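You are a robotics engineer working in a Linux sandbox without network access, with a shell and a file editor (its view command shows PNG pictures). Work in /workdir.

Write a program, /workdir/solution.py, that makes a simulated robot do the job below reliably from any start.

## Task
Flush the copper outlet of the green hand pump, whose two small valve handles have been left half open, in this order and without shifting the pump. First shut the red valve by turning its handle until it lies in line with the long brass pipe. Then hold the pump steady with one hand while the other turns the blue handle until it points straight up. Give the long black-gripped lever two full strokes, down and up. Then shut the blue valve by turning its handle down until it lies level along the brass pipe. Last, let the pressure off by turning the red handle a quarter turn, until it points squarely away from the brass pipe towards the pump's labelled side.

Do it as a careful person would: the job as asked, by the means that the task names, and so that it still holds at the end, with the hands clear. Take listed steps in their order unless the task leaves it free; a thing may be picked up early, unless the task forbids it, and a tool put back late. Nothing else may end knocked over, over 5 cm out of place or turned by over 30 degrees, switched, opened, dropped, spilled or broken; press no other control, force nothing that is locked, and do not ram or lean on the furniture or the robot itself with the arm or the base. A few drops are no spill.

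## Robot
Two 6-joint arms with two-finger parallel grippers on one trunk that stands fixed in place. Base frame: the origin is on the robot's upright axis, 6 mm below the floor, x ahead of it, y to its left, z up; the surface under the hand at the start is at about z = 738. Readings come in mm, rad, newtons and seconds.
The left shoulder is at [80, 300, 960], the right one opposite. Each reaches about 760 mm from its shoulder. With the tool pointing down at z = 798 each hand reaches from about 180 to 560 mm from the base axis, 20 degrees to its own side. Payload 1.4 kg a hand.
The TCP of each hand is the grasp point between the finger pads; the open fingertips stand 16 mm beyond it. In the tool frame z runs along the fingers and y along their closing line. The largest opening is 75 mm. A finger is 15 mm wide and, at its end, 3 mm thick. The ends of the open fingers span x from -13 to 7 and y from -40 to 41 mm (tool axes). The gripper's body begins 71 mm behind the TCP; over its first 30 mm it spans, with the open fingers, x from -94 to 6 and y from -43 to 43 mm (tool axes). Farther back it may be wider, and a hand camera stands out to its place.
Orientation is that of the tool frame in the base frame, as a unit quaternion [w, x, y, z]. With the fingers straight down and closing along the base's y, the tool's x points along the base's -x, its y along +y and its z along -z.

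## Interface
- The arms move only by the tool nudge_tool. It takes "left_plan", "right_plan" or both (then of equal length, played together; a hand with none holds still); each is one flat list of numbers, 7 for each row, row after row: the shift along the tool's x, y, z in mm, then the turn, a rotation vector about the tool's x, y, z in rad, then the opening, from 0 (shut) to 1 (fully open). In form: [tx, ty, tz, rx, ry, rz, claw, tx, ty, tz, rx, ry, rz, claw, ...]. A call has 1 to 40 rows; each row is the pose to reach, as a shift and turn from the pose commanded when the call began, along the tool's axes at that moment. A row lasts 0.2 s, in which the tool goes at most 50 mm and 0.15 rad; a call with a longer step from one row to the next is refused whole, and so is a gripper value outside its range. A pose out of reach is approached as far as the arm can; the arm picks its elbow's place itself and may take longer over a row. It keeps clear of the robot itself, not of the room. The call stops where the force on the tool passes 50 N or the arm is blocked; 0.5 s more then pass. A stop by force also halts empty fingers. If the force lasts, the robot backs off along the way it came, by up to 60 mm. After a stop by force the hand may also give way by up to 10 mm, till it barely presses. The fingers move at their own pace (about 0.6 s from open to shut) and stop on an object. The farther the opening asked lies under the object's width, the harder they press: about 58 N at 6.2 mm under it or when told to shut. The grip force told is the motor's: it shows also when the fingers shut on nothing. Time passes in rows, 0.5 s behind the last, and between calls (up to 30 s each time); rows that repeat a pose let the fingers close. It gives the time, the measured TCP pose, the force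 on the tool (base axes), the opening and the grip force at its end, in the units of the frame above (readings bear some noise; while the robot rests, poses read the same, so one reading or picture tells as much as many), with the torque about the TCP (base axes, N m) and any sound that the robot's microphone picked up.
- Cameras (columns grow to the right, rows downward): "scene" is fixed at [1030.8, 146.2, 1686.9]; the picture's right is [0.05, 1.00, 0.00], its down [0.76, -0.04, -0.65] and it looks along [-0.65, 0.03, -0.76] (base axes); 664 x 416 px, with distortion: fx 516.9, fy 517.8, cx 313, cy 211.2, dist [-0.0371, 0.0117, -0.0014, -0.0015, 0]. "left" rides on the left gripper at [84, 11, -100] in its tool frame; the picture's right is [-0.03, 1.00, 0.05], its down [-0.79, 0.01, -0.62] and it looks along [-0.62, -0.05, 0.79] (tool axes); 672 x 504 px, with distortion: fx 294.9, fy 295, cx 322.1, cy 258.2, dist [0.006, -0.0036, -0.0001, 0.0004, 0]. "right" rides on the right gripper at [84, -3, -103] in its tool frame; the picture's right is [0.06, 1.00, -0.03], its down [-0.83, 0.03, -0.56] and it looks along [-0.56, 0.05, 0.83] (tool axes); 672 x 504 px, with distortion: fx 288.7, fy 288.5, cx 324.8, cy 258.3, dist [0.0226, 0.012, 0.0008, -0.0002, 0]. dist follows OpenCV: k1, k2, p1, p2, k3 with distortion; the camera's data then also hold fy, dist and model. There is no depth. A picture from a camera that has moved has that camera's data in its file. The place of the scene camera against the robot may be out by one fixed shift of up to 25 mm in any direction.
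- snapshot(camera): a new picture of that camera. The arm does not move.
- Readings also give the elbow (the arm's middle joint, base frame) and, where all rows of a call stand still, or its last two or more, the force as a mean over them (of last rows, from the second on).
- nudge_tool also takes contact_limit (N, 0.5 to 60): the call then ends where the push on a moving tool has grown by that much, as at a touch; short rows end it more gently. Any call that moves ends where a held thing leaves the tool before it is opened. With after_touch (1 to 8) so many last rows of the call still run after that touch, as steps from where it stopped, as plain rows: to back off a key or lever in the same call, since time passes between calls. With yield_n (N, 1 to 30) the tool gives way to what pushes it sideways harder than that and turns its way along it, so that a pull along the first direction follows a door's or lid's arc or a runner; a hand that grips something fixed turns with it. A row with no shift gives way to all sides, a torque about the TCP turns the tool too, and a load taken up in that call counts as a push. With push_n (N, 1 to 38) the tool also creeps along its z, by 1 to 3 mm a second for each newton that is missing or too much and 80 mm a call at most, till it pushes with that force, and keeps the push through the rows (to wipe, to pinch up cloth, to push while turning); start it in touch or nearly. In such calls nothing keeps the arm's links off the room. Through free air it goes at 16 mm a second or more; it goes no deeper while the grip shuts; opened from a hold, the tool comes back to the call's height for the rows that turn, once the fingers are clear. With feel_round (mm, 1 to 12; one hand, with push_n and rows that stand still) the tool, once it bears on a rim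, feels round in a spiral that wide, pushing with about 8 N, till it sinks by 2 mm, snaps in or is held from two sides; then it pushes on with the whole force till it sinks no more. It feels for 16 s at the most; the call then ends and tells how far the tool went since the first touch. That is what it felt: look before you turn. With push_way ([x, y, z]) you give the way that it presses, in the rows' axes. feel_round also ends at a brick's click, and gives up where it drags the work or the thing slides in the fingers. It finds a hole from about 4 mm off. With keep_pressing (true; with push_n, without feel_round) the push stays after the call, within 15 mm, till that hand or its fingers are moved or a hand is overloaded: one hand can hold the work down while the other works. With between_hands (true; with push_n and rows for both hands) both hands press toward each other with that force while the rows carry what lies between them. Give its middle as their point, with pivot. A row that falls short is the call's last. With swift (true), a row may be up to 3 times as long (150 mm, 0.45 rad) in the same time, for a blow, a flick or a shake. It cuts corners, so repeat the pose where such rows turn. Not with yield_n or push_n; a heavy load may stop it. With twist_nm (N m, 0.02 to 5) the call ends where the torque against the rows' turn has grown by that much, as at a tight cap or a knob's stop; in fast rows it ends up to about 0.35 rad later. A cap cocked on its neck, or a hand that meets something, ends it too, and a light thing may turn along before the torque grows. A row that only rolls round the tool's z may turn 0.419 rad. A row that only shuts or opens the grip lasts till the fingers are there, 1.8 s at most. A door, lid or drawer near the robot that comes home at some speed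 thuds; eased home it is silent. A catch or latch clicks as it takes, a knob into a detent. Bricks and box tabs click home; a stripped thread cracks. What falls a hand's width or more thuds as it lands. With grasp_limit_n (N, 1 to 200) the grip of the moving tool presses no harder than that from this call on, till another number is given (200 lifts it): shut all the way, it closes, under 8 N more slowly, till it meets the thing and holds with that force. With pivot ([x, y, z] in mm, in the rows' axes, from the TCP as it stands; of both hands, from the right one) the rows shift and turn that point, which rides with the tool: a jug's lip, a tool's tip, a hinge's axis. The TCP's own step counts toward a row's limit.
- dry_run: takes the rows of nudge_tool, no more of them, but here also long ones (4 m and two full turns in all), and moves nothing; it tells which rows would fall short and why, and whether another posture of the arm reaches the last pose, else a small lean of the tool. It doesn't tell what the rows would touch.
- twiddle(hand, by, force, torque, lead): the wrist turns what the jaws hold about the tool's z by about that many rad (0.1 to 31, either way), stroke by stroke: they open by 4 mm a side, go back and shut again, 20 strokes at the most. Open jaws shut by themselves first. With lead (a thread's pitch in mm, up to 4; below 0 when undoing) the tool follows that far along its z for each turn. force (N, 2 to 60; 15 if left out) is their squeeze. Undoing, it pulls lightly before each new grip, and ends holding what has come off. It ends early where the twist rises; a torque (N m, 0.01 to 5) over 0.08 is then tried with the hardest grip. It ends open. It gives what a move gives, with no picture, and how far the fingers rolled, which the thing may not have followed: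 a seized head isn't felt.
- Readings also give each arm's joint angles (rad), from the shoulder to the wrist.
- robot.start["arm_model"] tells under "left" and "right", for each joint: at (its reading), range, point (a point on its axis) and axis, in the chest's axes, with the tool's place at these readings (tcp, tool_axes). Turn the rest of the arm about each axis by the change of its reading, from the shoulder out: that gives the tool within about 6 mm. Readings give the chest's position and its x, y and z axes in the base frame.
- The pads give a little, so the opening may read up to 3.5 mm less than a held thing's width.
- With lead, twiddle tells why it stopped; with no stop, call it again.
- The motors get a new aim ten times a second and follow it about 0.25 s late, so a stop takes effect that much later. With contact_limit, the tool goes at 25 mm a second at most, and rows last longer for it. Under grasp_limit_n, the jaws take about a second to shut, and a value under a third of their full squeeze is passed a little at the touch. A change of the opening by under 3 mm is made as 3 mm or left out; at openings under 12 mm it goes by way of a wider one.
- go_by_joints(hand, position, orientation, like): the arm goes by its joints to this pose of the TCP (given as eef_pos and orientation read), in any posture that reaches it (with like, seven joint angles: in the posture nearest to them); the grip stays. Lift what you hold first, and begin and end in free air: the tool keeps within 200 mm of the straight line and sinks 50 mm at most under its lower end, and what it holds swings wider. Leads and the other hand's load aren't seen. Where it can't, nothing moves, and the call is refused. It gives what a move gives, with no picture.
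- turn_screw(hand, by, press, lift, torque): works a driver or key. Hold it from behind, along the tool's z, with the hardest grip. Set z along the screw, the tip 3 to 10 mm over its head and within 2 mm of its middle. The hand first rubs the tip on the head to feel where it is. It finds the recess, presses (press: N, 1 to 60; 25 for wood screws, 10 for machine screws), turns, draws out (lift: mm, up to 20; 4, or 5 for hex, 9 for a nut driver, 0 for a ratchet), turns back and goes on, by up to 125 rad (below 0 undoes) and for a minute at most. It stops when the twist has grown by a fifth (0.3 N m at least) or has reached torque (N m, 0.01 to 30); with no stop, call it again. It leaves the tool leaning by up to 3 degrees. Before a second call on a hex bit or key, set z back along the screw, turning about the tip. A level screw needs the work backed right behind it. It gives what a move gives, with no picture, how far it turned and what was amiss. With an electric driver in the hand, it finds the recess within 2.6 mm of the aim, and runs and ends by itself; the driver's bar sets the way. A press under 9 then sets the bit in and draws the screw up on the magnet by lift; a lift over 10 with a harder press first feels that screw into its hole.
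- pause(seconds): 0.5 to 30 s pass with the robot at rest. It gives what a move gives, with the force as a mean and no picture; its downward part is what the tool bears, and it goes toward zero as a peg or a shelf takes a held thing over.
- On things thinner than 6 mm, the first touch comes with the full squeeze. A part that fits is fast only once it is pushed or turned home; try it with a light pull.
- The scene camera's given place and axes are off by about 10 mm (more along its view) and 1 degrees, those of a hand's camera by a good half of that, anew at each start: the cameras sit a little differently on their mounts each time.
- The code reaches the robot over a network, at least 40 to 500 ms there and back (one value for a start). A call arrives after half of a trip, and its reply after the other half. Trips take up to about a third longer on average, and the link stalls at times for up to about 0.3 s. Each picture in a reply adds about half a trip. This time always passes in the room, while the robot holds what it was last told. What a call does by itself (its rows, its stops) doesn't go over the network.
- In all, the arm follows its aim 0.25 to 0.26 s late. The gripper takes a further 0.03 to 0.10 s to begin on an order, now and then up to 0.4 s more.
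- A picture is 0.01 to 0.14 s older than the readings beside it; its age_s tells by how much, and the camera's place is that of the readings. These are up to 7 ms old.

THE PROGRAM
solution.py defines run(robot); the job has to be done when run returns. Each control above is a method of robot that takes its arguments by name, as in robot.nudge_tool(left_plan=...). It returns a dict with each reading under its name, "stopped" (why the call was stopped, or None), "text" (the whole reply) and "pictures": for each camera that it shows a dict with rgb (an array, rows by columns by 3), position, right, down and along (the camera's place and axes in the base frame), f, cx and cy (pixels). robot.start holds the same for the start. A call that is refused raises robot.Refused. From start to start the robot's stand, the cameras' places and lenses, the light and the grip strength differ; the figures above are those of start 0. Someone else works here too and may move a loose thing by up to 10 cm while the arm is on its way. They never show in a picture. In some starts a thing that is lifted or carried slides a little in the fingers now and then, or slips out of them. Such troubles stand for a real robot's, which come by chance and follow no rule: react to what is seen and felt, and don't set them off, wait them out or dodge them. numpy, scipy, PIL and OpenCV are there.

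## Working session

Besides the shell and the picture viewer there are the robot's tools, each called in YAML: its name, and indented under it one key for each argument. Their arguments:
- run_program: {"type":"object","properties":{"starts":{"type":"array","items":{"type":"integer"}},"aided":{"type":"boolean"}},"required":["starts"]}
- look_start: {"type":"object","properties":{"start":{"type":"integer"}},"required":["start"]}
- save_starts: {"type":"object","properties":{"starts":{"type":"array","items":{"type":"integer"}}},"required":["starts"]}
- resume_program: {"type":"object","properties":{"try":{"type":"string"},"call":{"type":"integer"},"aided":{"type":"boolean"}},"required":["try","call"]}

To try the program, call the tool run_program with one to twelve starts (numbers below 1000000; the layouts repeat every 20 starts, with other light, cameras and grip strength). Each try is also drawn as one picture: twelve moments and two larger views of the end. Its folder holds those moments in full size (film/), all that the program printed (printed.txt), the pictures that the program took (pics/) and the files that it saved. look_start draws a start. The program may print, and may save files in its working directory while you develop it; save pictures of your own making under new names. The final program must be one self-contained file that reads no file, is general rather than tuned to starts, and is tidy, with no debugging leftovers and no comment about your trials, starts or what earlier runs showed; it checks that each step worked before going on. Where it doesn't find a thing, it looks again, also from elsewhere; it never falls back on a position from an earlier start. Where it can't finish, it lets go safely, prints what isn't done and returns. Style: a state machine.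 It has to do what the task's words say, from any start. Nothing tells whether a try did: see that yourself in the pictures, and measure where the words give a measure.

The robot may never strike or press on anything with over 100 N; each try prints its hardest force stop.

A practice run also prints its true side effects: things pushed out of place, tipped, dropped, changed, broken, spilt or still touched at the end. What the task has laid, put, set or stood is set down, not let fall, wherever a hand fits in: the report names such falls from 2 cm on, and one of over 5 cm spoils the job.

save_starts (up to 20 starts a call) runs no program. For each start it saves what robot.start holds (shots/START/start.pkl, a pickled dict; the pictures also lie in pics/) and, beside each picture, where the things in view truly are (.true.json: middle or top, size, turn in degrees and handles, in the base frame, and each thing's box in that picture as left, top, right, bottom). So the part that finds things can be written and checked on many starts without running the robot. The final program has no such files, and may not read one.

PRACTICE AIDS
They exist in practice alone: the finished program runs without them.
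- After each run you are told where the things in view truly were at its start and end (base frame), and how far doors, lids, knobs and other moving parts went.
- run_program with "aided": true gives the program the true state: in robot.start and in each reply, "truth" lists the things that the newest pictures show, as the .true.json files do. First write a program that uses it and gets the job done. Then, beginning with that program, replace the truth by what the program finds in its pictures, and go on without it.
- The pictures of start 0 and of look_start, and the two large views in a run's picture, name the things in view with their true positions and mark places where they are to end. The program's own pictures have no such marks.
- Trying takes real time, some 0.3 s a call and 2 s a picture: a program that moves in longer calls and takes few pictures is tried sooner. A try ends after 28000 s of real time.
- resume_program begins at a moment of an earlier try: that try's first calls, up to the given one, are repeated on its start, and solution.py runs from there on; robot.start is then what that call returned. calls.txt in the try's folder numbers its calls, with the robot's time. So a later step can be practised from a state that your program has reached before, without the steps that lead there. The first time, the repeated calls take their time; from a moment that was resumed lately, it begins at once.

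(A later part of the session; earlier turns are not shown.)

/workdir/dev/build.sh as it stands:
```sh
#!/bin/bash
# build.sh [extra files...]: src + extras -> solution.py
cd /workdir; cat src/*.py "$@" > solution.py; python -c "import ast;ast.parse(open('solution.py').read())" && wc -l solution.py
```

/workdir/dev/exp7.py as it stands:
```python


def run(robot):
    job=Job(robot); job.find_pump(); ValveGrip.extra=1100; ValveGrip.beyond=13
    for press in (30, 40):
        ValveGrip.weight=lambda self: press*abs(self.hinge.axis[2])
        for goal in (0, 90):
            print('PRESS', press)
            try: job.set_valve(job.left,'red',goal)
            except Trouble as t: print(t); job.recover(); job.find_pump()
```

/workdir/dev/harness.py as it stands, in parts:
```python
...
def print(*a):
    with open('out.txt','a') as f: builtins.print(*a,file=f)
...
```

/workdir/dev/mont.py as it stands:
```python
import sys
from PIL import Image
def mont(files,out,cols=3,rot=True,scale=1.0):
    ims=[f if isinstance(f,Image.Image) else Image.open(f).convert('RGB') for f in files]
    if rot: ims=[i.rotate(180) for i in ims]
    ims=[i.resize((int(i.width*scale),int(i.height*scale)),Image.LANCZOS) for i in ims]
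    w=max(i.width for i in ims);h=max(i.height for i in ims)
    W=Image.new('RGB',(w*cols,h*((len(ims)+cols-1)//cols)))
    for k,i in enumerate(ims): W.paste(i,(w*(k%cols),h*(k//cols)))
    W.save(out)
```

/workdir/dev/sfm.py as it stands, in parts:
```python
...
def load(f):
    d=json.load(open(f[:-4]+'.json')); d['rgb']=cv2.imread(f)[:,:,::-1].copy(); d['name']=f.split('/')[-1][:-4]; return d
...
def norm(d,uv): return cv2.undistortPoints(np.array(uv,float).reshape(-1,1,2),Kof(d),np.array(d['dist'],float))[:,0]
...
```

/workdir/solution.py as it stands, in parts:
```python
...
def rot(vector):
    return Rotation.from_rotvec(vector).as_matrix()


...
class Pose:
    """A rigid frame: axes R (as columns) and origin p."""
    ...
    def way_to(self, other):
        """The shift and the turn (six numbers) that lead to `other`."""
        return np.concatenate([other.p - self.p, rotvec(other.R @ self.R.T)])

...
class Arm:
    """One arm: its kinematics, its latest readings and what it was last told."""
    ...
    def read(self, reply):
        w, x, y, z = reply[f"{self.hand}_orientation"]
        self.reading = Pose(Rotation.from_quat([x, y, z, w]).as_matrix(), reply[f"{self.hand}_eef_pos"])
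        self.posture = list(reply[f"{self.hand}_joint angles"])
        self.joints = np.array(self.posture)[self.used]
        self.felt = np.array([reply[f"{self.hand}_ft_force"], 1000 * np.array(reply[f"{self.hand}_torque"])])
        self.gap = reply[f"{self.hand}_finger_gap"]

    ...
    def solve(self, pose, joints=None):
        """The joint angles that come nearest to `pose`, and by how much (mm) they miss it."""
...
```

```bash
cd /workdir && cp dev/solution_v020.py solution.py; cut -c1-170 runs/022_start1020/out.txt | grep -v "restate\|look" | sed 's/b 45 l 36 pump//'
```

```text
  measure red 44.0 TRUE r 45  [634.0, 200.0, 858.0] -85.0
  measure lever 35.6 TRUE r 45  [634.0, 200.0, 858.0] -85.0
  measure blue 45.0 TRUE r 45  [634.0, 200.0, 858.0] -85.0
PRESS 30
  creep#20 [-0.3  0.3 -0.5] [-0.5 -0.4  1. ] lag 6
  fingers 0 14.4 [-0.7  0.6  0.6] 58.2 TRUE r 45  [634.0, 200.0, 858.0] -85.0
take red 0
   > 37.8 40.8 u -0.40 [-1.2  0.   0.5] 14.4 [-6.  2.  4.] tq 0.67 r 42  [634.0, 200.0, 858.0] -85.0
   > 33.8 36.7 u -0.55 [-1.2 -1.2  0.6] 14.4 [ 0. -2.  8.] tq 0.64 r 38  [634.0, 200.0, 858.0] -85.0
   > 29.7 31.6 u -0.69 [-1.2 -3.8  0.7] 14.4 [-1. -2. 16.] tq 0.68 r 33  [634.0, 200.0, 858.0] -85.0
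   > 24.6 26.4 u -0.79 [-0.8 -4.9  1. ] 14.8 [-6. -0. 17.] tq 0.77 r 28  [634.0, 200.0, 858.0] -85.0
   > 19.4 21.0 u -0.88 [ -0.8 -11.2   5.5] 14.8 [ 1. -2. 24.] tq 0.81 r 23  [634.0, 200.0, 858.0] -85.0
   > 14.0 15.2 u -0.96 [  0.3 -12.4   5.9] 14.8 [-6. -0. 26.] tq 0.88 r 18  [634.0, 200.0, 858.0] -85.0
   > 8.2 9.8 u -1.02 [  1.3 -12.    6.5] 14.8 [-5. -0. 25.] tq 0.81 r 12  [634.0, 200.0, 858.0] -85.0
   > 2.8 4.5 u -1.10 [  2.3 -11.4   6.5] 14.8 [-5. -1. 25.] tq 0.83 r 7  [634.0, 200.0, 858.0] -85.0
   > 0.0 1.8 u -1.18 [  2.7 -11.2   6.6] 14.8 [-4. -1. 24.] tq 0.87 r 4  [634.0, 200.0, 858.0] -85.0
   > -1.7 0.1 u -1.27 [  3.  -11.1   6.7] 14.8 [-5. -2. 26.] tq 0.88 r 2  [634.0, 200.0, 858.0] -85.0
   > -3.4 -2.2 u -1.37 [ 3.4 -9.8  7.2] 14.8 [-2. -2. 25.] tq 0.87 r 0  [634.0, 200.0, 858.0] -85.0
   > -5.7 -2.7 u -1.42 [ 3.5 -9.6  7.2] 14.8 [ 2. -3. 26.] tq 1.27 r -0  [634.0, 200.0, 858.0] -85.0
   > -6.2 -3.1 u -1.57 [ 3.8 -9.5  7.2] 14.8 [ 2. -3. 26.] tq 1.47 r -0  [634.0, 200.0, 858.0] -85.0
   > -6.6 -3.3 u -1.73 [ 4.  -9.5  7.1] 14.8 [-0. -4. 25.] tq 1.48 r -0  [634.0, 200.0, 858.0] -85.0
   > -6.8 -4.3 u -1.89 [ 4.  -9.4  7.2] 15.2 [ 1. -2. 26.] tq 1.58 r -0  [634.0, 200.0, 858.0] -85.0
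   > -7.8 -5.8 u -2.02 [ 4.2 -9.2  7.2] 16.0 [ 2. -5. 26.] tq 1.51 r -0  [634.0, 200.0, 858.0] -85.0
   > -9.3 -8.2 u -2.12 [ 4.2 -8.9  7.3] 16.7 [ 0. -3. 26.] tq 1.51 r -0  [634.0, 200.0, 858.0] -85.0
   > -11.7 -11.3 u -2.17 [ 4.4 -8.4  7.3] 17.5 [-2. -3. 25.] tq 1.54 r -0  [634.0, 200.0, 858.0] -85.0
   > -14.8 -14.6 u -2.20 [ 4.2 -8.3  7.3] 18.6 [-2. -3. 26.] tq 1.52 r -0  [634.0, 200.0, 858.0] -85.0
turned red 0 False
  fingers 28 28.1 [ 1.4 -4.2  0. ] 0.6 TRUE r 0  [634.0, 200.0, 858.0] -85.0
  measure red -1.0 TRUE r 0  [634.0, 200.0, 858.0] -85.0
PRESS 30
  creep#56 [-1.  -0.9 -0.6] [ 3.  -1.2  1.2] lag 5
  fingers 0 14.4 [-0.1  0.   0.5] 57.9 TRUE r 0  [634.0, 200.0, 858.0] -85.0
take red 8
   > 7.2 3.2 u 0.40 [1.1 0.1 0.5] 14.4 [-0. -0.  6.] tq -0.83 r 2  [634.0, 200.0, 858.0] -85.0
   > 10.2 6.1 u 0.60 [0.9 1.5 0.7] 14.4 [-0.  0.  9.] tq -0.91 r 4  [634.0, 200.0, 858.0] -85.0
   > 13.1 9.8 u 0.80 [0.7 2.8 1.3] 14.4 [-2.  3. 14.] tq -0.94 r 7  [634.0, 200.0, 858.0] -85.0
   > 16.8 14.3 u 0.97 [1.2 3.5 1.5] 14.8 [-3.  2. 18.] tq -0.98 r 10  [634.0, 200.0, 858.0] -85.0
   > 21.3 19.2 u 1.10 [2.4 8.9 6.5] 15.2 [-3.  2. 21.] tq -1.01 r 15  [634.0, 200.0, 858.0] -85.0
   > 26.2 24.5 u 1.20 [3.4 9.7 7.3] 15.2 [ 0.  2. 26.] tq -1.10 r 20  [634.0, 200.0, 858.0] -85.0
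   > 31.5 29.8 u 1.29 [4.6 9.  7.4] 15.6 [-3.  3. 26.] tq -1.03 r 24  [634.0, 200.0, 858.0] -85.0
   > 36.8 36.1 u 1.37 [5.7 8.1 7.4] 15.6 [ 0.  3. 27.] tq -0.96 r 31  [634.0, 200.0, 858.0] -85.0
   > 43.1 42.8 u 1.41 [6.7 7.2 7.6] 15.6 [-4.  2. 26.] tq -1.06 r 38  [634.0, 200.0, 858.0] -85.0
   > 49.8 48.0 u 1.42 [7.4 6.3 7. ] 15.6 [ 2.  4. 27.] tq -1.09 r 43  [634.0, 200.0, 858.0] -85.0
   > 55.0 53.7 u 1.51 [7.8 4.8 6.4] 16.0 [-0.  5. 27.] tq -1.12 r 48  [634.0, 200.0, 858.0] -85.0
   > 60.7 60.2 u 1.57 [8.1 3.2 5.8] 16.0 [ 0.  4. 28.] tq -1.06 r 53  [634.0, 200.0, 858.0] -85.0
   > 67.2 67.9 u 1.60 [8.3 1.1 4.6] 16.3 [ 4.  5. 28.] tq -1.11 r 60  [634.0, 200.0, 858.0] -85.0
   > 74.9 76.0 u 1.56 [ 8.2 -0.7  3.6] 16.3 [-1.  4. 28.] tq -1.07 r 68  [634.0, 200.0, 858.0] -85.0
   > 83.0 84.9 u 1.51 [ 7.8 -2.4  1.7] 15.6 [ 3.  4. 29.] tq -0.93 r 78  [634.0, 200.0, 858.0] -85.0
   > 90.0 91.9 u 1.42 [ 7.7 -0.9  1.5] 13.3 [-1.  0. 29.] tq -1.15 r 90  [634.0, 200.0, 858.0] -85.0
   > 95.4 94.7 u 1.32 [ 8.  -1.8  1.6] 14.1 [-1.  1. 29.] tq -1.41 r 90  [634.0, 200.0, 858.0] -85.0
   > 98.2 96.9 u 1.35 [ 8.  -2.6  1.7] 14.8 [-0. -0. 28.] tq -1.56 r 90  [634.0, 200.0, 858.0] -85.0
   > 100.4 98.9 u 1.42 [ 8.4 -3.2  1.8] 15.6 [ 0. -0. 29.] tq -1.69 r 90  [634.0, 200.0, 858.0] -85.0
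   > 102.4 100.3 u 1.50 [ 8.4 -3.8  1.8] 16.0 [-3.  1. 27.] tq -1.70 r 90  [634.0, 200.0, 858.0] -85.0
   > 103.8 102.1 u 1.60 [ 8.3 -4.2  2. ] 16.7 [-4. -0. 29.] tq -1.99 r 90  [634.0, 200.0, 858.0] -85.0
   > 105.6 103.8 u 1.69 [ 7.9 -4.7  1.9] 17.5 [-3.  1. 29.] tq -1.98 r 90  [634.0, 200.0, 858.0] -85.0
turned red 90 False
  fingers 28 28.1 [3.1 1.2 0.3] 0.2 TRUE r 90  [634.0, 200.0, 858.0] -85.0
  measure red 88.0 TRUE r 90  [634.0, 200.0, 858.0] -85.0
PRESS 40
  creep#95 [-1.2 -0.9 -1.2] [-2.4  0.9  1. ] lag 7
  fingers 0 13.3 [0.9 1.1 1.4] 57.8 TRUE r 90  [634.0, 200.0, 858.0] -85.0
take red 8
   > 83.1 86.5 u -0.40 [0.4 1.4 0.1] 13.3 [ 3. -1.  6.] tq 0.77 r 88  [634.0, 200.0, 858.0] -85.0
   > 79.5 82.3 u -0.57 [0.8 2.2 0.5] 13.3 [-2. -0.  9.] tq 0.79 r 84  [634.0, 200.0, 858.0] -85.0
   > 75.3 76.8 u -0.71 [1.2 3.3 0.3] 13.7 [-3. -1. 14.] tq 0.82 r 78  [634.0, 200.0, 858.0] -85.0
   > 69.8 70.5 u -0.78 [2.6 4.7 1. ] 14.1 [-4. -1. 20.] tq 0.70 r 72  [634.0, 200.0, 858.0] -85.0
   > 63.5 63.8 u -0.82 [6.5 8.7 4.9] 14.1 [-2. -1. 22.] tq 0.74 r 65  [634.0, 200.0, 858.0] -85.0
   > 56.8 57.0 u -0.83 [ 6.9 11.2  6.7] 14.4 [-2. -1. 27.] tq 0.71 r 59  [634.0, 200.0, 858.0] -85.0
   > 50.0 50.4 u -0.84 [ 6.5 13.3  7.5] 14.4 [-7. -1. 31.] tq 0.72 r 52  [634.0, 200.0, 858.0] -85.0
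the fingers are not on the red handle
  fingers 28 28.5 [4.1 6.1 0.4] 0.9 TRUE r 52  [634.0, 200.0, 858.0] -85.0
  measure red 50.0 TRUE r 52  [634.0, 200.0, 858.0] -85.0
  measure lever 35.6 TRUE r 52  [634.0, 200.0, 858.0] -85.0
  measure blue 45.0 TRUE r 52  [634.0, 200.0, 858.0] -85.0
PRESS 40
  creep#125 [-1.6 -1.8 -0.9] [-2.7 -0.6  0.7] lag 8
  fingers 0 14.4 [0.2 2.3 0.7] 57.8 TRUE r 52  [634.0, 200.0, 858.0] -85.0
take red 8
   > 58.1 55.3 u 0.40 [ 0.5 -1.2 -0.2] 14.4 [-0.  1.  4.] tq -0.63 r 55  [634.0, 200.0, 858.0] -85.0
   > 62.3 60.0 u 0.54 [ 1.2 -0.8  0.2] 14.4 [-4.  2.  8.] tq -0.82 r 59  [634.0, 200.0, 858.0] -85.0
   > 67.0 65.6 u 0.66 [ 1.8 -0.8  0.5] 14.4 [ 3.  0. 14.] tq -0.85 r 64  [634.0, 200.0, 858.0] -85.0
   > 72.6 72.0 u 0.73 [ 3.9 -0.3  0.7] 14.4 [ 2.  1. 20.] tq -0.77 r 70  [634.0, 200.0, 858.0] -85.0
   > 79.0 79.2 u 0.75 [7.4 0.2 2.6] 14.1 [ 1. -1. 24.] tq -0.75 r 77  [634.0, 200.0, 858.0] -85.0
   > 86.2 86.7 u 0.75 [11.1 -0.6  6.1] 13.7 [ 0. -0. 27.] tq -0.72 r 84  [634.0, 200.0, 858.0] -85.0
   > 90.2 90.3 u 0.72 [12.2 -1.   6.5] 13.3 [-1. -1. 31.] tq -0.80 r 88  [634.0, 200.0, 858.0] -85.0
the left arm was stopped: stopped in row 8 (left hand): the arm was blocked; the commanded pose is now the measured one
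  text#135 stops so far: 1
  text#136 stops so far: 1
  fingers 28 28.1 [ 3.8  1.1 -0.2] 0.0 TRUE r 90  [634.0, 200.0, 858.0] -85.0
  text#137 stops so far: 1
  text#138 stops so far: 1
  text#139 stops so far: 1
  text#142 stops so far: 1
  measure red 89.0 TRUE r 90  [634.0, 200.0, 858.0] -85.0
  text#144 stops so far: 1
  measure lever 35.6 TRUE r 90  [634.0, 200.0, 858.0] -85.0
  measure blue 44.0 TRUE r 90  [634.0, 200.0, 858.0] -85.0
```

```bash
cd /workdir && cmp solution.py dev/solution_v020.py; cd dev && cat lib.py | head -30; cat > lag.py <<'EOF'
import sys,pickle,glob
from lib import *
for d in sorted(glob.glob(f'/workdir/runs/{sys.argv[1]}*')):
    start,log=pickle.load(open(d+'/log.pkl','rb'))
    arm=Arm('left',start); cmd=arm.reading; out=[]
    for i,(n,k,r) in enumerate(log):
        if n=='snapshot': continue
        before=arm.reading
        arm.read(r)
        if n=='go_by_joints' and k['hand']=='left':
            w,x,y,z=k['orientation']; cmd=Pose(Rotation.from_quat([x,y,z,w]).as_matrix(),k['position'])
        if 'left_plan' in k:
            row=np.reshape(k['left_plan'],(-1,7)); cmd=cmd@Pose(rot(row[-1,3:6]),row[-1,:3])
            way=arm.reading.way_to(cmd); dq=np.degrees(arm.solve(cmd,arm.joints)[0]-arm.joints)
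            if 8<arm.gap<22: out.append((i+1,len(row),np.linalg.norm(way[:3]),np.degrees(np.linalg.norm(way[3:])),np.linalg.norm(before.p-arm.reading.p),arm.felt[0][2],*dq,bool(r['stopped'])))
            if r['stopped']: cmd=arm.reading
    out=np.array(out)
    np.set_printoptions(precision=1,suppress=True,linewidth=200,threshold=99999)
    print(d.split('/')[-1], np.abs(out).max(0)[2:])
    if len(sys.argv)>2: print(out[int(sys.argv[2]):])
EOF
python lag.py 022 -36; for r in 015 016 017 021; do python lag.py $r; done
```

```text
import glob,pickle,json
for _f in sorted(glob.glob('/workdir/src/*.py')): exec(compile(open(_f).read(),_f,'exec'))
from tr import truth,start,pump_pose
from mont import mont,Image
np.set_printoptions(precision=2,suppress=True,linewidth=200)
def draw(S,k=2,crop=True):
    pic=S.picture; O=Outline(pic,S.camera,S.angles)
    im=cv2.resize((pic.rgb*(0.6+0.4*pic.free[...,None])).astype(np.uint8),None,fx=k,fy=k,interpolation=cv2.INTER_CUBIC)
    if not len(O.points): return Image.fromarray(im)
    off,ev=O.search(pic,3); g=(ev*np.exp(-.5*off**2)).sum(1)
    for p,w in zip(O.pixels,g):
        x,y=np.round((p+.5)*k-.5).astype(int); im[y:y+1+(k>1),x:x+1+(k>1)]=(0,255,0) if w>.15 else (255,0,255)
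    im=Image.fromarray(im)
    if crop: im=im.crop((*np.maximum(O.pixels.min(0)-15,0)*k,*np.minimum(O.pixels.max(0)+15,pic.rgb.shape[1::-1])*k))
    return im
def tool_of(r,h):
    q=r[h+'_orientation']; return Pose(Rotation.from_quat([*q[1:],q[0]]).as_matrix(),r[h+'_eef_pos'])
def sight(v):
    pic=Picture(v['d']); pic.free=v['free'].astype(np.float32); return Sighting(pic,Pose(*v['cam']),v.get('angles',dict(red=45,blue=45,lever=36)))
Solid.distance=lambda s,P:(P@s.planes[:,:3].T+s.planes[:,3]).max(1)
022_start1020 [199.4  40.6  14.9  31.2   2.8  13.6   8.5  17.2   8.8  14.2   1. ]
[[ 64.    2.  175.6  36.1   2.7  25.5   1.7   9.9   6.3  16.7   2.9 -10.4   0. ]
 [ 65.    2.  172.   35.3   3.4  26.7   1.8   9.7   6.4  16.1   2.6 -10.1   0. ]
 [ 66.    3.  167.8  34.3   3.7  26.4   1.8   9.6   6.4  15.5   2.6  -9.5   0. ]
 [ 67.    3.  164.4  34.3   3.1  26.6   2.2   9.5   6.4  14.8   3.5 -10.8   0. ]
 [ 68.    2.  161.7  33.7   3.1  27.3   2.4   9.4   6.4  14.3   3.3 -10.9   0. ]
 [ 69.    3.  158.8  33.1   3.5  27.5   2.5   9.5   6.3  13.8   2.8 -10.4   0. ]
 [ 70.    3.  155.8  31.8   4.4  27.6   2.6   9.5   6.8  12.8   2.3  -9.3   0. ]
 [ 71.    3.  152.7  30.9   4.7  28.5   2.5   9.6   6.6  12.2   1.6  -8.6   0. ]
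 [ 72.    3.  150.4  29.9   5.8  29.4   2.1   9.9   6.8  11.6   0.2  -7.2   0. ]
 [ 73.    9.  148.5  29.2   6.4  28.7   1.2   9.9   6.6  11.2  -3.8  -5.7   0. ]
 [ 74.    7.  147.2  29.9   0.4  29.2   1.2  10.1   6.1  11.4  -4.5  -7.7   0. ]
 [ 75.    4.  146.8  29.9   0.1  28.5   1.2  10.    6.4  11.   -5.2  -8.5   0. ]
 [ 76.    4.  146.3  30.2   0.5  28.6   1.2  10.    6.2  11.1  -5.4  -8.9   0. ]
 [ 77.    4.  146.2  30.7   0.1  27.3   1.4  10.1   6.2  11.1  -5.9  -9.7   0. ]
 [ 78.    3.  146.2  30.7   0.3  29.    1.5  10.1   6.3  11.1  -6.1 -10.    0. ]
 [ 79.    3.  146.5  30.9   0.2  28.8   1.6  10.    6.3  11.   -6.3 -10.3   0. ]
 [ 80.   15.   12.1   5.   12.1   3.4   0.1   1.1  -0.2   1.7  -0.9  -3.7   0. ]
 [ 96.    3.    4.7   0.8   2.    0.2  -0.1   0.7  -0.3   0.3   0.    0.    0. ]
 [ 97.    4.   26.6   7.8   1.4   5.6  -0.7   1.7   1.    2.2  -0.2   6.1   0. ]
 [ 98.    3.   53.   11.1   2.1   8.7  -0.9   3.3   2.5   3.7  -0.2   6.3   0. ]
 [ 99.    3.   79.4  14.8   2.6  13.9  -1.    4.8   4.    5.4   0.    5.3   0. ]
 [100.    3.  104.7  19.    3.6  19.6  -1.1   6.4   5.3   7.3   0.5   4.4   0. ]
 [101.    3.  126.2  23.7   6.8  21.8  -1.2   8.2   5.3  10.5   0.9   3.8   0. ]
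 [102.    3.  152.4  29.1   4.2  26.8  -1.2   9.9   6.   13.4   1.5   3.1   0. ]
 [103.    3.  179.8  34.8   3.4  30.8  -1.2  11.5   7.7  15.8   2.3   2.6   0. ]
 [104.   18.   14.3   3.   14.3  -0.2  -0.2   1.   -0.    2.    0.5   0.2   0. ]
 [126.    3.    6.4   1.1   2.4   3.2  -0.3   0.7   0.3  -0.6  -0.6   0.7   0. ]
 [127.    5.   32.4   8.5   2.3   3.8   0.5   1.9   0.9   2.7   0.4  -5.6   0. ]
 [128.    3.   59.4  12.8   3.3   7.5   0.8   3.4   2.2   4.7   0.9  -6.    0. ]
 [129.    3.   85.   17.    3.5  14.5   0.7   5.    3.4   6.5   0.6  -5.9   0. ]
 [130.    3.  107.3  20.8   5.2  19.6   0.7   6.7   4.4   8.3   0.   -5.5   0. ]
 [131.    4.  126.2  24.4   6.7  23.8   0.8   8.3   5.2  10.   -0.6  -4.6   0. ]
 [132.    4.  144.   28.1   7.3  27.3   0.6   9.4   6.3  11.6  -1.9  -3.9   0. ]
 [133.    8.  165.2  32.5   2.8  31.2   0.6  11.    7.5  13.2  -2.7  -4.    0. ]
 [134.    8.  199.4  40.6  12.8   5.3   0.8  13.6   8.5  16.9  -3.9  -7.    1. ]
 [135.    1.    0.4   0.2   0.4   2.2   0.1   0.1   0.   -0.1   0.2   0.1   0. ]]
015_start1 [120.1  24.8   7.5  15.8   2.4   6.3   4.3  12.1   4.8  10.9   0. ]
015_start19 [117.6  20.5   6.1  16.5   0.8   6.2   3.8  10.8   4.1   6.3   0. ]
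015_start8 [129.8  24.2   7.8  16.1   2.6   6.1   4.6  12.7   4.   10.4   0. ]
016_start11 [106.8  23.3   6.1  16.9   3.3   6.    3.9  10.9   5.4  12.7   0. ]
016_start12 [110.9  22.3   5.9  16.8   2.3   6.4   3.8  10.9   3.9  11.1   0. ]
016_start3 [112.8  20.    6.5  15.3   0.8   5.9   4.1  10.    4.5   6.4   0. ]
016_start5 [115.4  22.8   6.4  16.2   1.9   6.1   4.6  11.3   3.7   9.1   0. ]
016_start6 [116.9  22.4   5.8  17.1   2.1   5.8   4.   10.7   3.9  10.1   0. ]
016_start7 [119.5  22.1   7.4  14.2   1.    5.7   4.   12.    3.9   6.6   0. ]
016_start9 [127.6  21.8   7.1  14.5   1.    6.3   4.2  12.1   3.7   7.3   0. ]
017_start13 [122.6  21.5   7.5  14.9   0.8   6.2   4.   11.4   4.2   6.3   0. ]
017_start14 [108.9  23.2   6.9  16.7   2.6   5.7   4.3  11.4   3.9  11.4   0. ]
017_start15 [108.4  20.2   6.4  14.    0.7   5.1   3.9  11.1   4.1   6.    0. ]
017_start16 [97.8 21.2  6.4 16.4  1.7  5.9  3.8  9.6  4.4  9.2  0. ]
017_start17 [115.2  23.9   6.4  15.8   2.4   5.8   4.3  11.9   3.1  10.1   0. ]
017_start18 [122.1  22.    7.6  14.8   0.8   6.4   4.5  11.5   4.5   6.3   0. ]
017_start2 [111.3  19.3   6.4  15.3   0.7   5.9   3.8  10.    4.9   6.1   0. ]
021_start1020 [103.8  21.1   6.9  17.4   2.3   5.5   3.9  10.2   4.6  11.3   0. ]
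021_start4083 [114.1  20.6   6.2  14.5   1.    5.8   4.2  10.3   4.8   5.9   0. ]
```

```bash
cd /workdir && sed -i 's/for press in (30, 40)/for press in (20, 24, 15)/' dev/exp7.py && dev/build.sh dev/exp7.py dev/harness.py
```

```text
1211 solution.py
```

run_program:
  starts: [1020]
  aided: true

```text
start 1020: the program ran to its end; ended at 439 s after 271 calls; force stops 0; side effects: none; picture: runs/023_start1020/film.png
truly, at the start (base frame, mm): red release valve middle [568.0, 215.0, 902.0], turned to 45.0 degrees (shut 0.0, open 90.0); green test pump middle [634.0, 200.0, 858.0], turned -85.0 degrees; blue stub valve middle [579.0, 65.0, 927.0], turned to 45.0 degrees (shut 0.0, open 90.0); pump lever middle [672.0, 199.0, 1050.0], turned to -0.0 degrees (shut 0.0, open 36.0); narrow waste elbow middle [461.0, -205.0, 758.0], turned -25.0 degrees; wide waste elbow middle [565.0, -234.0, 761.0], turned -54.0 degrees; cream cleaner flip lid middle [440.0, 515.0, 940.0], turned to -0.0 degrees (shut 0.0, open 150.0); cream cleaner middle [440.0, 515.0, 837.0], turned 37.0 degrees; waste pipe adaptor middle [592.0, -339.0, 760.0], turned -85.0 degrees; brass blanking cap middle [590.0, 166.0, 906.0], turned -85.0 degrees; swept waste bend middle [540.0, -436.0, 761.0], turned -136.0 degrees; pump piston middle [662.0, 304.0, 931.0], slid to 0.0 (shut 0.0, open 39.0); swept waste tee middle [632.0, -286.0, 761.0], turned -50.0 degrees; large push-fit coupler collet middle [476.0, -531.0, 756.0], slid to -0.0 (shut 0.0, open 1.0); large push-fit coupler collar middle [491.0, -526.0, 756.0], turned to -0.0 degrees (shut 0.0, open 90.0); large push-fit coupler middle [509.0, -519.0, 756.0], turned 18.0 degrees
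truly, at the end (base frame, mm): red release valve middle [563.0, 246.0, 902.0], turned to 90.0 degrees (shut 0.0, open 90.0); green test pump middle [634.0, 209.0, 858.0], turned -89.0 degrees; blue stub valve middle [569.0, 78.0, 927.0], turned to 44.6 degrees (shut 0.0, open 90.0); pump lever middle [673.0, 205.0, 1050.0], turned to -0.0 degrees (shut 0.0, open 36.0); pump gauge needle middle [575.0, 331.0, 935.0], turned to 0.0 degrees (shut 0.0, open 270.0); brass blanking cap middle [589.0, 179.0, 906.0], turned -89.0 degrees; pump piston middle [671.0, 310.0, 931.0], slid to 0.0 (shut 0.0, open 39.0); cream cleaner flip lid middle [440.0, 515.0, 940.0], turned to -0.0 degrees (shut 0.0, open 150.0); cream cleaner middle [440.0, 515.0, 837.0], turned 37.0 degrees; small clip jaw middle [622.0, 441.0, 774.0], turned to -5.0 degrees (shut -5.0, open 20.0); front right small clip lid middle [630.0, 442.0, 780.0], turned to -0.0 degrees (shut 0.0, open 150.0); back right small clip lid middle [667.0, 446.0, 780.0], turned to -0.0 degrees (shut 0.0, open 150.0); narrow waste elbow middle [461.0, -205.0, 758.0], turned -25.0 degrees; front right large clip lid middle [716.0, 450.0, 786.0], turned to -0.0 degrees (shut 0.0, open 150.0); long plastic pipe middle [661.0, 513.0, 772.0], turned -85.0 degrees; large clip jaw middle [739.0, 452.0, 778.0], turned to -5.0 degrees (shut -5.0, open 20.0)
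truly, parts that move: red release valve turns from 0 (shut) to 90 (open) degrees: 45 at the start, -0 to 90 on the way, 90 at the end; blue stub valve turns from 0 (shut) to 90 (open) degrees: 45 at the start, 44.6 to 45 on the way, 44.6 at the end; pump lever turns from 0 (shut) to 36 (open) degrees: -0 at the start, -0 to -0 on the way, -0 at the end; cream cleaner flip lid turns from 0 (shut) to 150 (open) degrees: -0 at the start, -0 to -0 on the way, -0 at the end; pump piston slides from 0 (shut) to 39 (open) mm: 0 at the start, 0 to 0 on the way, 0 at the end; large push-fit coupler collet slides from 0 (shut) to 1 (open) mm: -0 at the start, -0 to -0 on the way, -0 at the end; large push-fit coupler collar turns from 0 (shut) to 90 (open) degrees: -0 at the start, -0 to -0 on the way, -0 at the end; large push-fit coupler collar turns from 0 (shut) to 90 (open) degrees: -0 at the start, -0 to -0 on the way, -0 at the end
```

```bash
cd /workdir && cp dev/solution_v020.py solution.py; d=$(ls -d runs/0*_start1020 | tail -1); echo $d; cut -c1-170 $d/out.txt | grep -v "restate\|look" | sed 's/b 45 l 36 pump//' | grep -B8 "turned\|stopped\|fingers are"; cd dev; python lag.py $(basename $d)
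```

```text
runs/023_start1020
   > -5.8 -3.7 u -1.44 [ 1.6 -2.5  1.7] 14.8 [-3. -3. 17.] tq 1.07 r -0  [634.0, 200.0, 858.0] -85.0
   > -7.2 -4.0 u -1.55 [ 1.7 -2.5  1.8] 14.8 [-3. -1. 18.] tq 1.39 r -0  [634.0, 200.0, 858.0] -85.0
   > -7.5 -4.8 u -1.70 [ 2.2 -3.1  1.8] 15.2 [ 1. -3. 18.] tq 1.47 r -0  [634.0, 200.0, 858.0] -85.0
   > -8.3 -6.0 u -1.84 [ 2.1 -2.6  1.6] 15.6 [-0. -4. 17.] tq 1.49 r -0  [634.0, 200.0, 858.0] -85.0
   > -9.5 -7.3 u -1.95 [ 2.  -2.5  1.6] 16.0 [ 1. -4. 17.] tq 1.49 r -0  [634.0, 200.0, 858.0] -85.0
   > -10.8 -9.2 u -2.06 [ 1.9 -2.2  1.6] 16.7 [-2. -2. 17.] tq 1.62 r -0  [634.0, 200.0, 858.0] -85.0
   > -12.7 -11.0 u -2.15 [ 2.2 -2.3  1.8] 17.1 [-0. -4. 19.] tq 1.75 r -0  [634.0, 200.0, 858.0] -85.0
   > -14.5 -13.5 u -2.23 [ 1.9 -1.8  1.5] 18.2 [-1. -4. 17.] tq 1.59 r -0  [634.0, 200.0, 858.0] -85.0
turned red 0 False
--
   > 87.0 89.0 u 1.30 [ 4.2 -2.4 -3.5] 13.7 [ 1.  2. 22.] tq -0.83 r 86  [634.0, 200.0, 858.0] -85.0
   > 92.5 92.0 u 1.20 [ 2.2 -1.7 -4. ] 13.7 [-2. -0. 20.] tq -1.36 r 90  [634.0, 200.0, 858.0] -85.0
   > 95.5 94.2 u 1.22 [ 2.2 -2.3 -3.8] 14.1 [-5.  0. 22.] tq -1.52 r 90  [634.0, 200.0, 858.0] -85.0
   > 97.7 96.6 u 1.29 [ 2.3 -2.7 -3.9] 14.8 [-5.  0. 19.] tq -1.57 r 90  [634.0, 200.0, 858.0] -85.0
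   > 100.1 98.9 u 1.34 [ 2.5 -3.  -3.9] 15.6 [-4. -0. 20.] tq -1.54 r 90  [634.0, 200.0, 858.0] -85.0
   > 102.4 100.8 u 1.40 [ 2.8 -3.6 -4. ] 16.0 [-2. -0. 20.] tq -1.67 r 90  [634.0, 200.0, 858.0] -85.0
   > 104.3 102.5 u 1.48 [ 2.7 -4.  -4. ] 16.7 [-6.  1. 20.] tq -1.67 r 90  [634.0, 200.0, 858.0] -85.0
   > 106.0 104.0 u 1.57 [ 2.4 -4.2 -3.9] 17.1 [-6.  0. 20.] tq -1.84 r 90  [634.0, 200.0, 858.0] -85.0
turned red 90 False
--
   > 65.3 65.5 u 1.55 [4.1 0.2 2.5] 16.0 [ 2.  6. 24.] tq -0.98 r 58  [624.0, 214.0, 858.0] -76.0
   > 72.5 73.5 u 1.54 [ 5.3 -0.4  3.2] 16.0 [-1.  6. 22.] tq -1.04 r 66  [624.0, 214.0, 858.0] -76.0
   > 80.5 82.4 u 1.49 [ 4.6 -1.8  1.2] 15.2 [ 1.  4. 24.] tq -0.91 r 76  [624.0, 214.0, 858.0] -76.0
   > 89.4 91.8 u 1.40 [ 5.5 -0.6  1.1] 13.7 [-2.  2. 24.] tq -1.07 r 90  [624.0, 214.0, 858.0] -76.0
   > 95.3 95.7 u 1.28 [ 2.  -0.1  1.1] 13.7 [-1.  2. 23.] tq -1.03 r 90  [626.0, 213.0, 858.0] -79.0
   > 99.2 98.6 u 1.26 [-0.   0.4  2.6] 14.1 [-2.  2. 22.] tq -1.16 r 90  [628.0, 211.0, 858.0] -80.0
   > 102.1 101.0 u 1.28 [-1.   0.9  4.2] 14.4 [-4.  3. 21.] tq -1.28 r 90  [629.0, 210.0, 858.0] -82.0
   > 104.5 103.0 u 1.34 [-3.1  1.2  3.8] 14.4 [-2.  2. 22.] tq -1.35 r 90  [629.0, 208.0, 858.0] -83.0
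turned red 90 False
--
   > 83.3 85.4 u 1.16 [ 3.9 -1.2 -0.5] 14.1 [-1.  1. 15.] tq -0.78 r 83  [633.0, 219.0, 858.0] -78.0
   > 90.0 90.8 u 1.05 [ 3.9 -0.4 -0.4] 13.3 [ 3.  1. 16.] tq -0.91 r 90  [633.0, 219.0, 858.0] -78.0
   > 94.3 92.6 u 1.01 [ 2.7 -0.3  0.6] 13.3 [-0.  0. 15.] tq -1.20 r 90  [634.0, 218.0, 858.0] -79.0
   > 96.1 95.0 u 1.10 [2.1 0.9 1.6] 13.7 [ 0.  0. 15.] tq -1.18 r 90  [634.0, 217.0, 858.0] -81.0
   > 98.5 97.4 u 1.15 [1.  1.4 2.8] 14.1 [ 2.  1. 15.] tq -1.16 r 90  [635.0, 215.0, 858.0] -83.0
   > 100.9 99.7 u 1.20 [0.6 1.6 3.2] 14.1 [ 2.  2. 14.] tq -1.21 r 90  [635.0, 213.0, 858.0] -84.0
   > 103.2 102.0 u 1.27 [0.2 2.9 4.3] 14.4 [-2.  3. 12.] tq -1.25 r 90  [635.0, 211.0, 858.0] -87.0
   > 105.5 104.5 u 1.33 [-0.4  3.2  4.9] 14.4 [ 3.  2. 14.] tq -1.18 r 90  [634.0, 209.0, 858.0] -89.0
turned red 90 False
023_start1020 [163.9  30.7   8.3  24.5   2.8   8.3   6.2  16.6   6.2  13.7   0. ]
```

```bash
cd /workdir && d=runs/023_start1020; cut -c1-170 $d/out.txt | grep -v "restate\|look" | sed 's/b 45 l 36 pump//; s/, 858.0//; s/\.0,/,/' | awk '/PRESS 24/{f=1} f' | head -135
```

```text
PRESS 24
  creep#94 [ 0.6  0.6 -0.6] [-2.8  0.7  0.9] lag 4
  fingers 0 13.3 [-0.5 -0.6  0. ] 58.2 TRUE r 90  [634, 200.0] -85.0
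take red 8
   > 83.2 86.4 u -0.40 [ 0.6  1.8 -0.4] 13.3 [1. 1. 4.] tq 0.83 r 87  [634, 200.0] -85.0
   > 79.4 82.0 u -0.56 [ 1.1  2.4 -0.1] 13.7 [-0. -1. 10.] tq 0.80 r 83  [634, 200.0] -85.0
   > 75.0 77.1 u -0.69 [2.  3.2 0. ] 13.7 [-2. -2. 14.] tq 0.80 r 78  [634, 200.0] -85.0
   > 70.1 71.0 u -0.79 [3.1 5.4 0.5] 14.1 [ 0. -3. 20.] tq 0.73 r 72  [634, 200.0] -85.0
   > 64.0 64.4 u -0.84 [5.  7.5 1.6] 14.1 [ 1. -2. 24.] tq 0.76 r 66  [634, 200.0] -85.0
   > 57.4 57.5 u -0.86 [4.4 8.4 2.2] 14.4 [ 2. -1. 23.] tq 0.73 r 59  [634, 200.0] -85.0
   > 50.5 50.7 u -0.86 [3.7 8.7 2.8] 14.4 [-0. -1. 24.] tq 0.73 r 52  [634, 200.0] -85.0
   > 43.7 43.9 u -0.87 [ 4.  10.4  5.4] 14.4 [-4. -2. 21.] tq 0.72 r 46  [634, 200.0] -85.0
   > 36.9 37.6 u -0.88 [ 2.4 10.1  4.5] 14.4 [-0. -1. 22.] tq 0.66 r 39  [634, 200.0] -85.0
   > 30.6 31.5 u -0.92 [ 2.4 11.6  7. ] 14.8 [-4. -2. 21.] tq 0.66 r 34  [634, 200.0] -85.0
   > 24.5 26.0 u -0.97 [ 1.3 11.   6.9] 14.8 [-2. -2. 22.] tq 0.64 r 28  [634, 200.0] -85.0
   > 19.0 20.2 u -1.04 [-0.2 10.3  6.4] 14.8 [-1. -2. 22.] tq 0.61 r 22  [634, 200.0] -85.0
   > 13.2 14.7 u -1.10 [-0.6 10.6  7.9] 14.8 [-2. -3. 21.] tq 0.64 r 16  [634, 200.0] -85.0
   > 7.7 9.1 u -1.17 [-1.3 10.5  8.2] 14.8 [-2. -3. 22.] tq 0.67 r 11  [634, 200.0] -85.0
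   > 2.1 3.5 u -1.24 [-2.1  9.9  9.2] 14.8 [-2. -4. 20.] tq 0.66 r 5  [634, 200.0] -85.0
   > -0.0 2.9 u -1.31 [-2.6  9.4  8.1] 14.8 [ 1. -4. 22.] tq 0.92 r 5  [634, 200.0] -85.0
   > -0.6 2.7 u -1.46 [-2.6  9.4  8.1] 14.8 [ 1. -3. 23.] tq 1.13 r 5  [634, 200.0] -84.0
   > -0.8 1.3 u -1.63 [-3.2  9.2  8.1] 14.8 [ 1. -4. 21.] tq 1.19 r 5  [634, 201.0] -84.0
   > -2.2 -0.9 u -1.73 [-4.4  8.4  8. ] 14.8 [ 1. -4. 21.] tq 1.11 r 4  [635, 203.0] -82.0
   > -4.4 -4.1 u -1.79 [-5.8  7.1  9.7] 15.2 [-1. -3. 21.] tq 0.94 r 4  [637, 206.0] -80.0
   > -7.6 -7.5 u -1.81 [-6.6  5.3  9.9] 15.6 [ 3. -3. 21.] tq 1.12 r 4  [638, 209.0] -77.0
   > -11.0 -9.6 u -1.81 [-7.6  4.8  9.9] 15.6 [ 4. -4. 21.] tq 1.18 r 4  [638, 211.0] -76.0
   > -13.1 -9.7 u -1.88 [-7.7  4.8 10. ] 15.6 [ 5. -4. 22.] tq 1.26 r 4  [638, 211.0] -76.0
   > -13.2 -9.8 u -2.06 [-7.8  4.7 10. ] 15.6 [ 2. -4. 22.] tq 1.20 r 4  [638, 211.0] -76.0
   > -13.3 -9.8 u -2.23 [-8.   4.7 10.3] 15.6 [ 0. -4. 21.] tq 1.17 r 4  [638, 211.0] -76.0
   > -13.3 -9.9 u -2.40 [-8.1  4.6 10. ] 15.6 [ 7. -5. 22.] tq 1.23 r 4  [638, 211.0] -76.0
   > -13.4 -9.9 u -2.57 [-8.5  4.8 10.9] 15.6 [-1. -3. 21.] tq 1.26 r 4  [638, 211.0] -76.0
   > -13.4 -9.9 u -2.74 [-8.3  4.4 10.1] 15.6 [ 5. -6. 21.] tq 1.21 r 4  [638, 211.0] -76.0
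   > -13.4 -10.0 u -2.92 [-8.5  4.4 10.1] 15.6 [ 4. -6. 22.] tq 1.18 r 4  [638, 211.0] -76.0
the red handle does not move
  fingers 28 28.1 [ 0.1 -5.7 -0.5] 0.0 TRUE r 4  [636, 213.0] -75.0
  SURPRISE
  measure red 4.0 TRUE r 4  [624, 214.0] -76.0
  measure blue 44.0 TRUE r 4  [624, 214.0] -76.0
  measure lever 35.6 TRUE r 4  [624, 214.0] -76.0
PRESS 24
  creep#147 [-1.4  4.2  3.1] [-3.1  0.1  1.8] lag 3
  fingers 0 14.4 [ 0.4 -4.7 -0.1] 58.5 TRUE r 4  [624, 214.0] -76.0
  fingers 36 36.5 [-0.3 -0.1  0.1] 0.2 TRUE r 4  [624, 214.0] -76.0
  creep#156 [-1.8  0.5  1.3] [-2.4 -0.2  0.5] lag 6
  fingers 0 14.4 [ 0.3 -1.6  0.2] 58.0 TRUE r 4  [624, 214.0] -76.0
take red 8
   > 11.3 7.0 u 0.40 [0.5 0.4 1.7] 14.4 [-3.  0.  5.] tq -0.96 r 6  [624, 214.0] -76.0
   > 14.0 10.3 u 0.62 [0.4 1.2 2. ] 14.4 [1. 1. 9.] tq -0.82 r 8  [624, 214.0] -76.0
   > 17.3 14.0 u 0.80 [0.1 2.4 2.6] 14.4 [-1.  1. 14.] tq -0.94 r 11  [624, 214.0] -76.0
   > 21.0 18.7 u 0.97 [0.1 3.3 3. ] 14.8 [ 0.  2. 17.] tq -0.96 r 15  [624, 214.0] -76.0
   > 25.7 23.4 u 1.08 [1.1 6.  4.4] 15.2 [-0.  2. 21.] tq -0.94 r 19  [624, 214.0] -76.0
   > 30.4 28.5 u 1.20 [2.  6.2 5.6] 15.2 [-2.  2. 21.] tq -0.96 r 24  [624, 214.0] -76.0
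   > 35.5 34.4 u 1.29 [2.6 4.9 4.7] 15.6 [-0.  2. 21.] tq -0.95 r 29  [624, 214.0] -76.0
   > 41.4 40.6 u 1.34 [3.4 4.3 4.8] 15.2 [ 0.  4. 22.] tq -0.96 r 36  [624, 214.0] -76.0
   > 47.6 46.0 u 1.39 [4.  3.8 4.9] 15.6 [-2.  4. 21.] tq -1.05 r 41  [624, 214.0] -76.0
   > 53.0 51.8 u 1.47 [4.5 2.8 4.6] 15.6 [-2.  5. 21.] tq -1.05 r 46  [624, 214.0] -76.0
   > 58.8 58.3 u 1.53 [4.2 1.3 3.5] 16.0 [ 2.  5. 23.] tq -1.03 r 52  [624, 214.0] -76.0
   > 65.3 65.5 u 1.55 [4.1 0.2 2.5] 16.0 [ 2.  6. 24.] tq -0.98 r 58  [624, 214.0] -76.0
   > 72.5 73.5 u 1.54 [ 5.3 -0.4  3.2] 16.0 [-1.  6. 22.] tq -1.04 r 66  [624, 214.0] -76.0
   > 80.5 82.4 u 1.49 [ 4.6 -1.8  1.2] 15.2 [ 1.  4. 24.] tq -0.91 r 76  [624, 214.0] -76.0
   > 89.4 91.8 u 1.40 [ 5.5 -0.6  1.1] 13.7 [-2.  2. 24.] tq -1.07 r 90  [624, 214.0] -76.0
   > 95.3 95.7 u 1.28 [ 2.  -0.1  1.1] 13.7 [-1.  2. 23.] tq -1.03 r 90  [626, 213.0] -79.0
   > 99.2 98.6 u 1.26 [-0.   0.4  2.6] 14.1 [-2.  2. 22.] tq -1.16 r 90  [628, 211.0] -80.0
   > 102.1 101.0 u 1.28 [-1.   0.9  4.2] 14.4 [-4.  3. 21.] tq -1.28 r 90  [629, 210.0] -82.0
   > 104.5 103.0 u 1.34 [-3.1  1.2  3.8] 14.4 [-2.  2. 22.] tq -1.35 r 90  [629, 208.0] -83.0
turned red 90 False
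  fingers 28 27.7 [ 2.3  0.7 -0.5] 0.0 TRUE r 90  [629, 208.0] -83.0
  SURPRISE
  measure red 88.0 TRUE r 90  [629, 208.0] -83.0
PRESS 15
  creep#192 [-0.9  1.2 -1.1] [-2.2  0.3  0.8] lag 3
  fingers 0 13.3 [ 0.3 -0.6  0.1] 58.3 TRUE r 90  [629, 208.0] -84.0
take red 8
   > 83.1 86.0 u -0.40 [ 0.   1.9 -1. ] 13.3 [ 4. -1.  6.] tq 0.84 r 87  [629, 208.0] -84.0
   > 79.0 81.2 u -0.54 [ 0.4  2.6 -0.9] 13.3 [-1. -1. 10.] tq 0.81 r 83  [629, 208.0] -84.0
   > 74.2 76.0 u -0.66 [ 1.   3.4 -0.5] 13.7 [ 1. -1. 15.] tq 0.81 r 78  [629, 208.0] -84.0
   > 69.0 70.3 u -0.75 [ 0.9  3.8 -0.6] 14.1 [ 2. -2. 16.] tq 0.72 r 72  [629, 208.0] -84.0
   > 63.3 63.8 u -0.81 [1.  4.2 0. ] 14.1 [-1. -1. 15.] tq 0.74 r 65  [629, 208.0] -84.0
   > 56.8 57.2 u -0.83 [1.  4.9 0. ] 14.4 [-6.  0. 13.] tq 0.76 r 59  [629, 208.0] -84.0
   > 50.2 50.4 u -0.85 [0.2 4.7 0.3] 14.4 [ 1. -2. 15.] tq 0.74 r 52  [629, 208.0] -84.0
   > 43.4 43.8 u -0.86 [-0.1  5.1  0.6] 14.4 [-0. -2. 15.] tq 0.68 r 46  [629, 208.0] -84.0
   > 36.8 37.8 u -0.88 [-0.3  5.1  1.1] 14.4 [-2. -2. 14.] tq 0.76 r 40  [629, 208.0] -84.0
   > 30.8 31.5 u -0.93 [-0.8  5.8  1.4] 14.4 [-3. -1. 14.] tq 0.64 r 34  [629, 208.0] -84.0
   > 24.5 25.4 u -0.97 [-1.2  5.6  2. ] 14.4 [-7. -1. 15.] tq 0.72 r 28  [629, 208.0] -84.0
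   > 18.4 19.7 u -1.02 [-1.6  5.9  2. ] 14.8 [-7. -2. 13.] tq 0.67 r 22  [629, 208.0] -84.0
   > 12.7 14.5 u -1.08 [-2.1  5.5  2.4] 14.8 [-4. -2. 14.] tq 0.65 r 17  [629, 208.0] -84.0
   > 7.5 9.1 u -1.17 [-2.5  5.5  3. ] 14.8 [-6. -2. 14.] tq 0.60 r 12  [629, 208.0] -84.0
   > 2.1 3.6 u -1.25 [-2.8  5.5  3.2] 14.8 [-2. -4. 14.] tq 0.66 r 6  [629, 208.0] -84.0
   > 0.0 1.0 u -1.33 [-3.   5.3  3.6] 14.8 [-2. -4. 14.] tq 0.63 r 4  [629, 208.0] -84.0
   > -2.5 -1.6 u -1.38 [-3.   4.4  4.2] 14.8 [-4. -2. 12.] tq 0.69 r 1  [629, 208.0] -84.0
   > -5.1 -3.2 u -1.42 [-3.3  3.9  4.6] 14.8 [ 2. -2. 14.] tq 1.08 r -0  [630, 208.0] -83.0
   > -6.7 -8.3 u -1.52 [-7.7 -0.1  6.6] 14.8 [ 1. -3. 13.] tq 0.71 r -0  [633, 219.0] -78.0
   > -11.8 -8.8 u -1.44 [-7.7 -0.1  6.8] 14.8 [ 3. -3. 13.] tq 1.19 r -0  [633, 219.0] -78.0
   > -12.3 -8.9 u -1.59 [-7.9 -0.1  6.9] 14.8 [-1. -3. 12.] tq 0.98 r -0  [633, 219.0] -78.0
   > -12.4 -9.2 u -1.76 [-8.2 -0.4  6.9] 14.8 [ 2. -4. 14.] tq 1.18 r -0  [633, 219.0] -78.0
   > -12.7 -9.2 u -1.92 [-8.5 -0.1  6.9] 14.8 [ 2. -4. 14.] tq 1.12 r -0  [633, 219.0] -78.0
   > -12.7 -9.3 u -2.09 [-8.6 -0.3  6.9] 14.8 [ 4. -5. 13.] tq 1.07 r -0  [633, 219.0] -78.0
   > -12.8 -9.3 u -2.26 [-8.8 -0.2  7. ] 14.8 [ 0. -5. 13.] tq 1.04 r -0  [633, 219.0] -78.0
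   > -12.8 -9.3 u -2.44 [-8.8 -0.2  7. ] 14.8 [-2. -4. 12.] tq 1.09 r -0  [633, 219.0] -78.0
   > -12.8 -9.4 u -2.61 [-9.  -0.6  7.1] 14.8 [-0. -5. 13.] tq 1.04 r -0  [633, 219.0] -78.0
   > -12.9 -9.4 u -2.78 [-9.1 -0.6  7.2] 14.8 [ 2. -6. 13.] tq 1.05 r -0  [633, 219.0] -78.0
   > -12.9 -9.4 u -2.96 [-9.2 -0.6  7.1] 14.8 [ 1. -5. 13.] tq 1.11 r -0  [633, 219.0] -78.0
the red handle does not move
  fingers 28 28.5 [-1.  -2.3  0.3] 0.1 TRUE r 0  [633, 219.0] -78.0
  measure red 0.0 TRUE r 0  [633, 219.0] -78.0
  measure blue 44.0 TRUE r 0  [633, 219.0] -78.0
  measure lever 35.6 TRUE r 0  [633, 219.0] -78.0
PRESS 15
  creep#244 [ 0.5  0.4 -0.7] [-6.4  0.8 -0.1] lag 4
  fingers 0 14.4 [-0.9 -1.2 -0. ] 58.5 TRUE r 0  [633, 219.0] -78.0
take red 8
   > 7.4 2.9 u 0.40 [ 1.5  0.4 -0.6] 14.4 [-4. -1.  4.] tq -0.84 r 2  [633, 219.0] -78.0
   > 9.9 6.4 u 0.62 [ 0.9  1.4 -0.3] 14.4 [-4.  0.  8.] tq -0.76 r 4  [633, 219.0] -78.0
   > 13.4 10.0 u 0.80 [0.7 2.8 0.2] 14.8 [-0.  1. 14.] tq -0.94 r 7  [633, 219.0] -78.0
   > 17.0 14.0 u 0.97 [0.8 2.3 0.2] 14.8 [-3.  0. 13.] tq -0.97 r 10  [633, 219.0] -78.0
   > 21.0 19.0 u 1.12 [1.2 1.9 0.1] 15.2 [-5.  2. 13.] tq -1.01 r 14  [633, 219.0] -78.0
   > 26.0 24.6 u 1.22 [1.6 1.5 0.4] 15.6 [-2.  2. 14.] tq -0.95 r 19  [633, 219.0] -78.0
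   > 31.6 30.6 u 1.29 [2.  0.7 0.4] 16.0 [-5.  4. 12.] tq -0.91 r 24  [633, 219.0] -78.0
   > 37.6 37.2 u 1.34 [ 2.8 -0.   0.9] 16.3 [-2.  2. 14.] tq -0.97 r 30  [633, 219.0] -78.0
   > 44.2 44.1 u 1.36 [ 3.1 -1.   0.6] 16.3 [ 3.  1. 14.] tq -1.06 r 36  [633, 219.0] -78.0
   > 51.1 51.6 u 1.37 [ 3.8 -1.7  0.8] 16.7 [-2.  3. 14.] tq -0.92 r 43  [633, 219.0] -78.0
   > 58.6 59.5 u 1.34 [ 4.2 -2.4  0.7] 16.7 [ 0.  2. 15.] tq -0.84 r 50  [633, 219.0] -78.0
   > 66.5 67.2 u 1.30 [ 4.1 -2.8  0.2] 16.3 [-4.  3. 14.] tq -0.89 r 59  [633, 219.0] -78.0
   > 74.2 76.3 u 1.26 [ 4.2 -2.6 -0.7] 15.6 [-3.  2. 14.] tq -0.81 r 71  [633, 219.0] -78.0
   > 83.3 85.4 u 1.16 [ 3.9 -1.2 -0.5] 14.1 [-1.  1. 15.] tq -0.78 r 83  [633, 219.0] -78.0
   > 90.0 90.8 u 1.05 [ 3.9 -0.4 -0.4] 13.3 [ 3.  1. 16.] tq -0.91 r 90  [633, 219.0] -78.0
   > 94.3 92.6 u 1.01 [ 2.7 -0.3  0.6] 13.3 [-0.  0. 15.] tq -1.20 r 90  [634, 218.0] -79.0
   > 96.1 95.0 u 1.10 [2.1 0.9 1.6] 13.7 [ 0.  0. 15.] tq -1.18 r 90  [634, 217.0] -81.0
   > 98.5 97.4 u 1.15 [1.  1.4 2.8] 14.1 [ 2.  1. 15.] tq -1.16 r 90  [635, 215.0] -83.0
   > 100.9 99.7 u 1.20 [0.6 1.6 3.2] 14.1 [ 2.  2. 14.] tq -1.21 r 90  [635, 213.0] -84.0
   > 103.2 102.0 u 1.27 [0.2 2.9 4.3] 14.4 [-2.  3. 12.] tq -1.25 r 90  [635, 211.0] -87.0
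   > 105.5 104.5 u 1.33 [-0.4  3.2  4.9] 14.4 [ 3.  2. 14.] tq -1.18 r 90  [634, 209.0] -89.0
turned red 90 False
  fingers 28 27.7 [0.1 0.2 0.1] 0.0 TRUE r 90  [634, 209.0] -89.0
  SURPRISE
```

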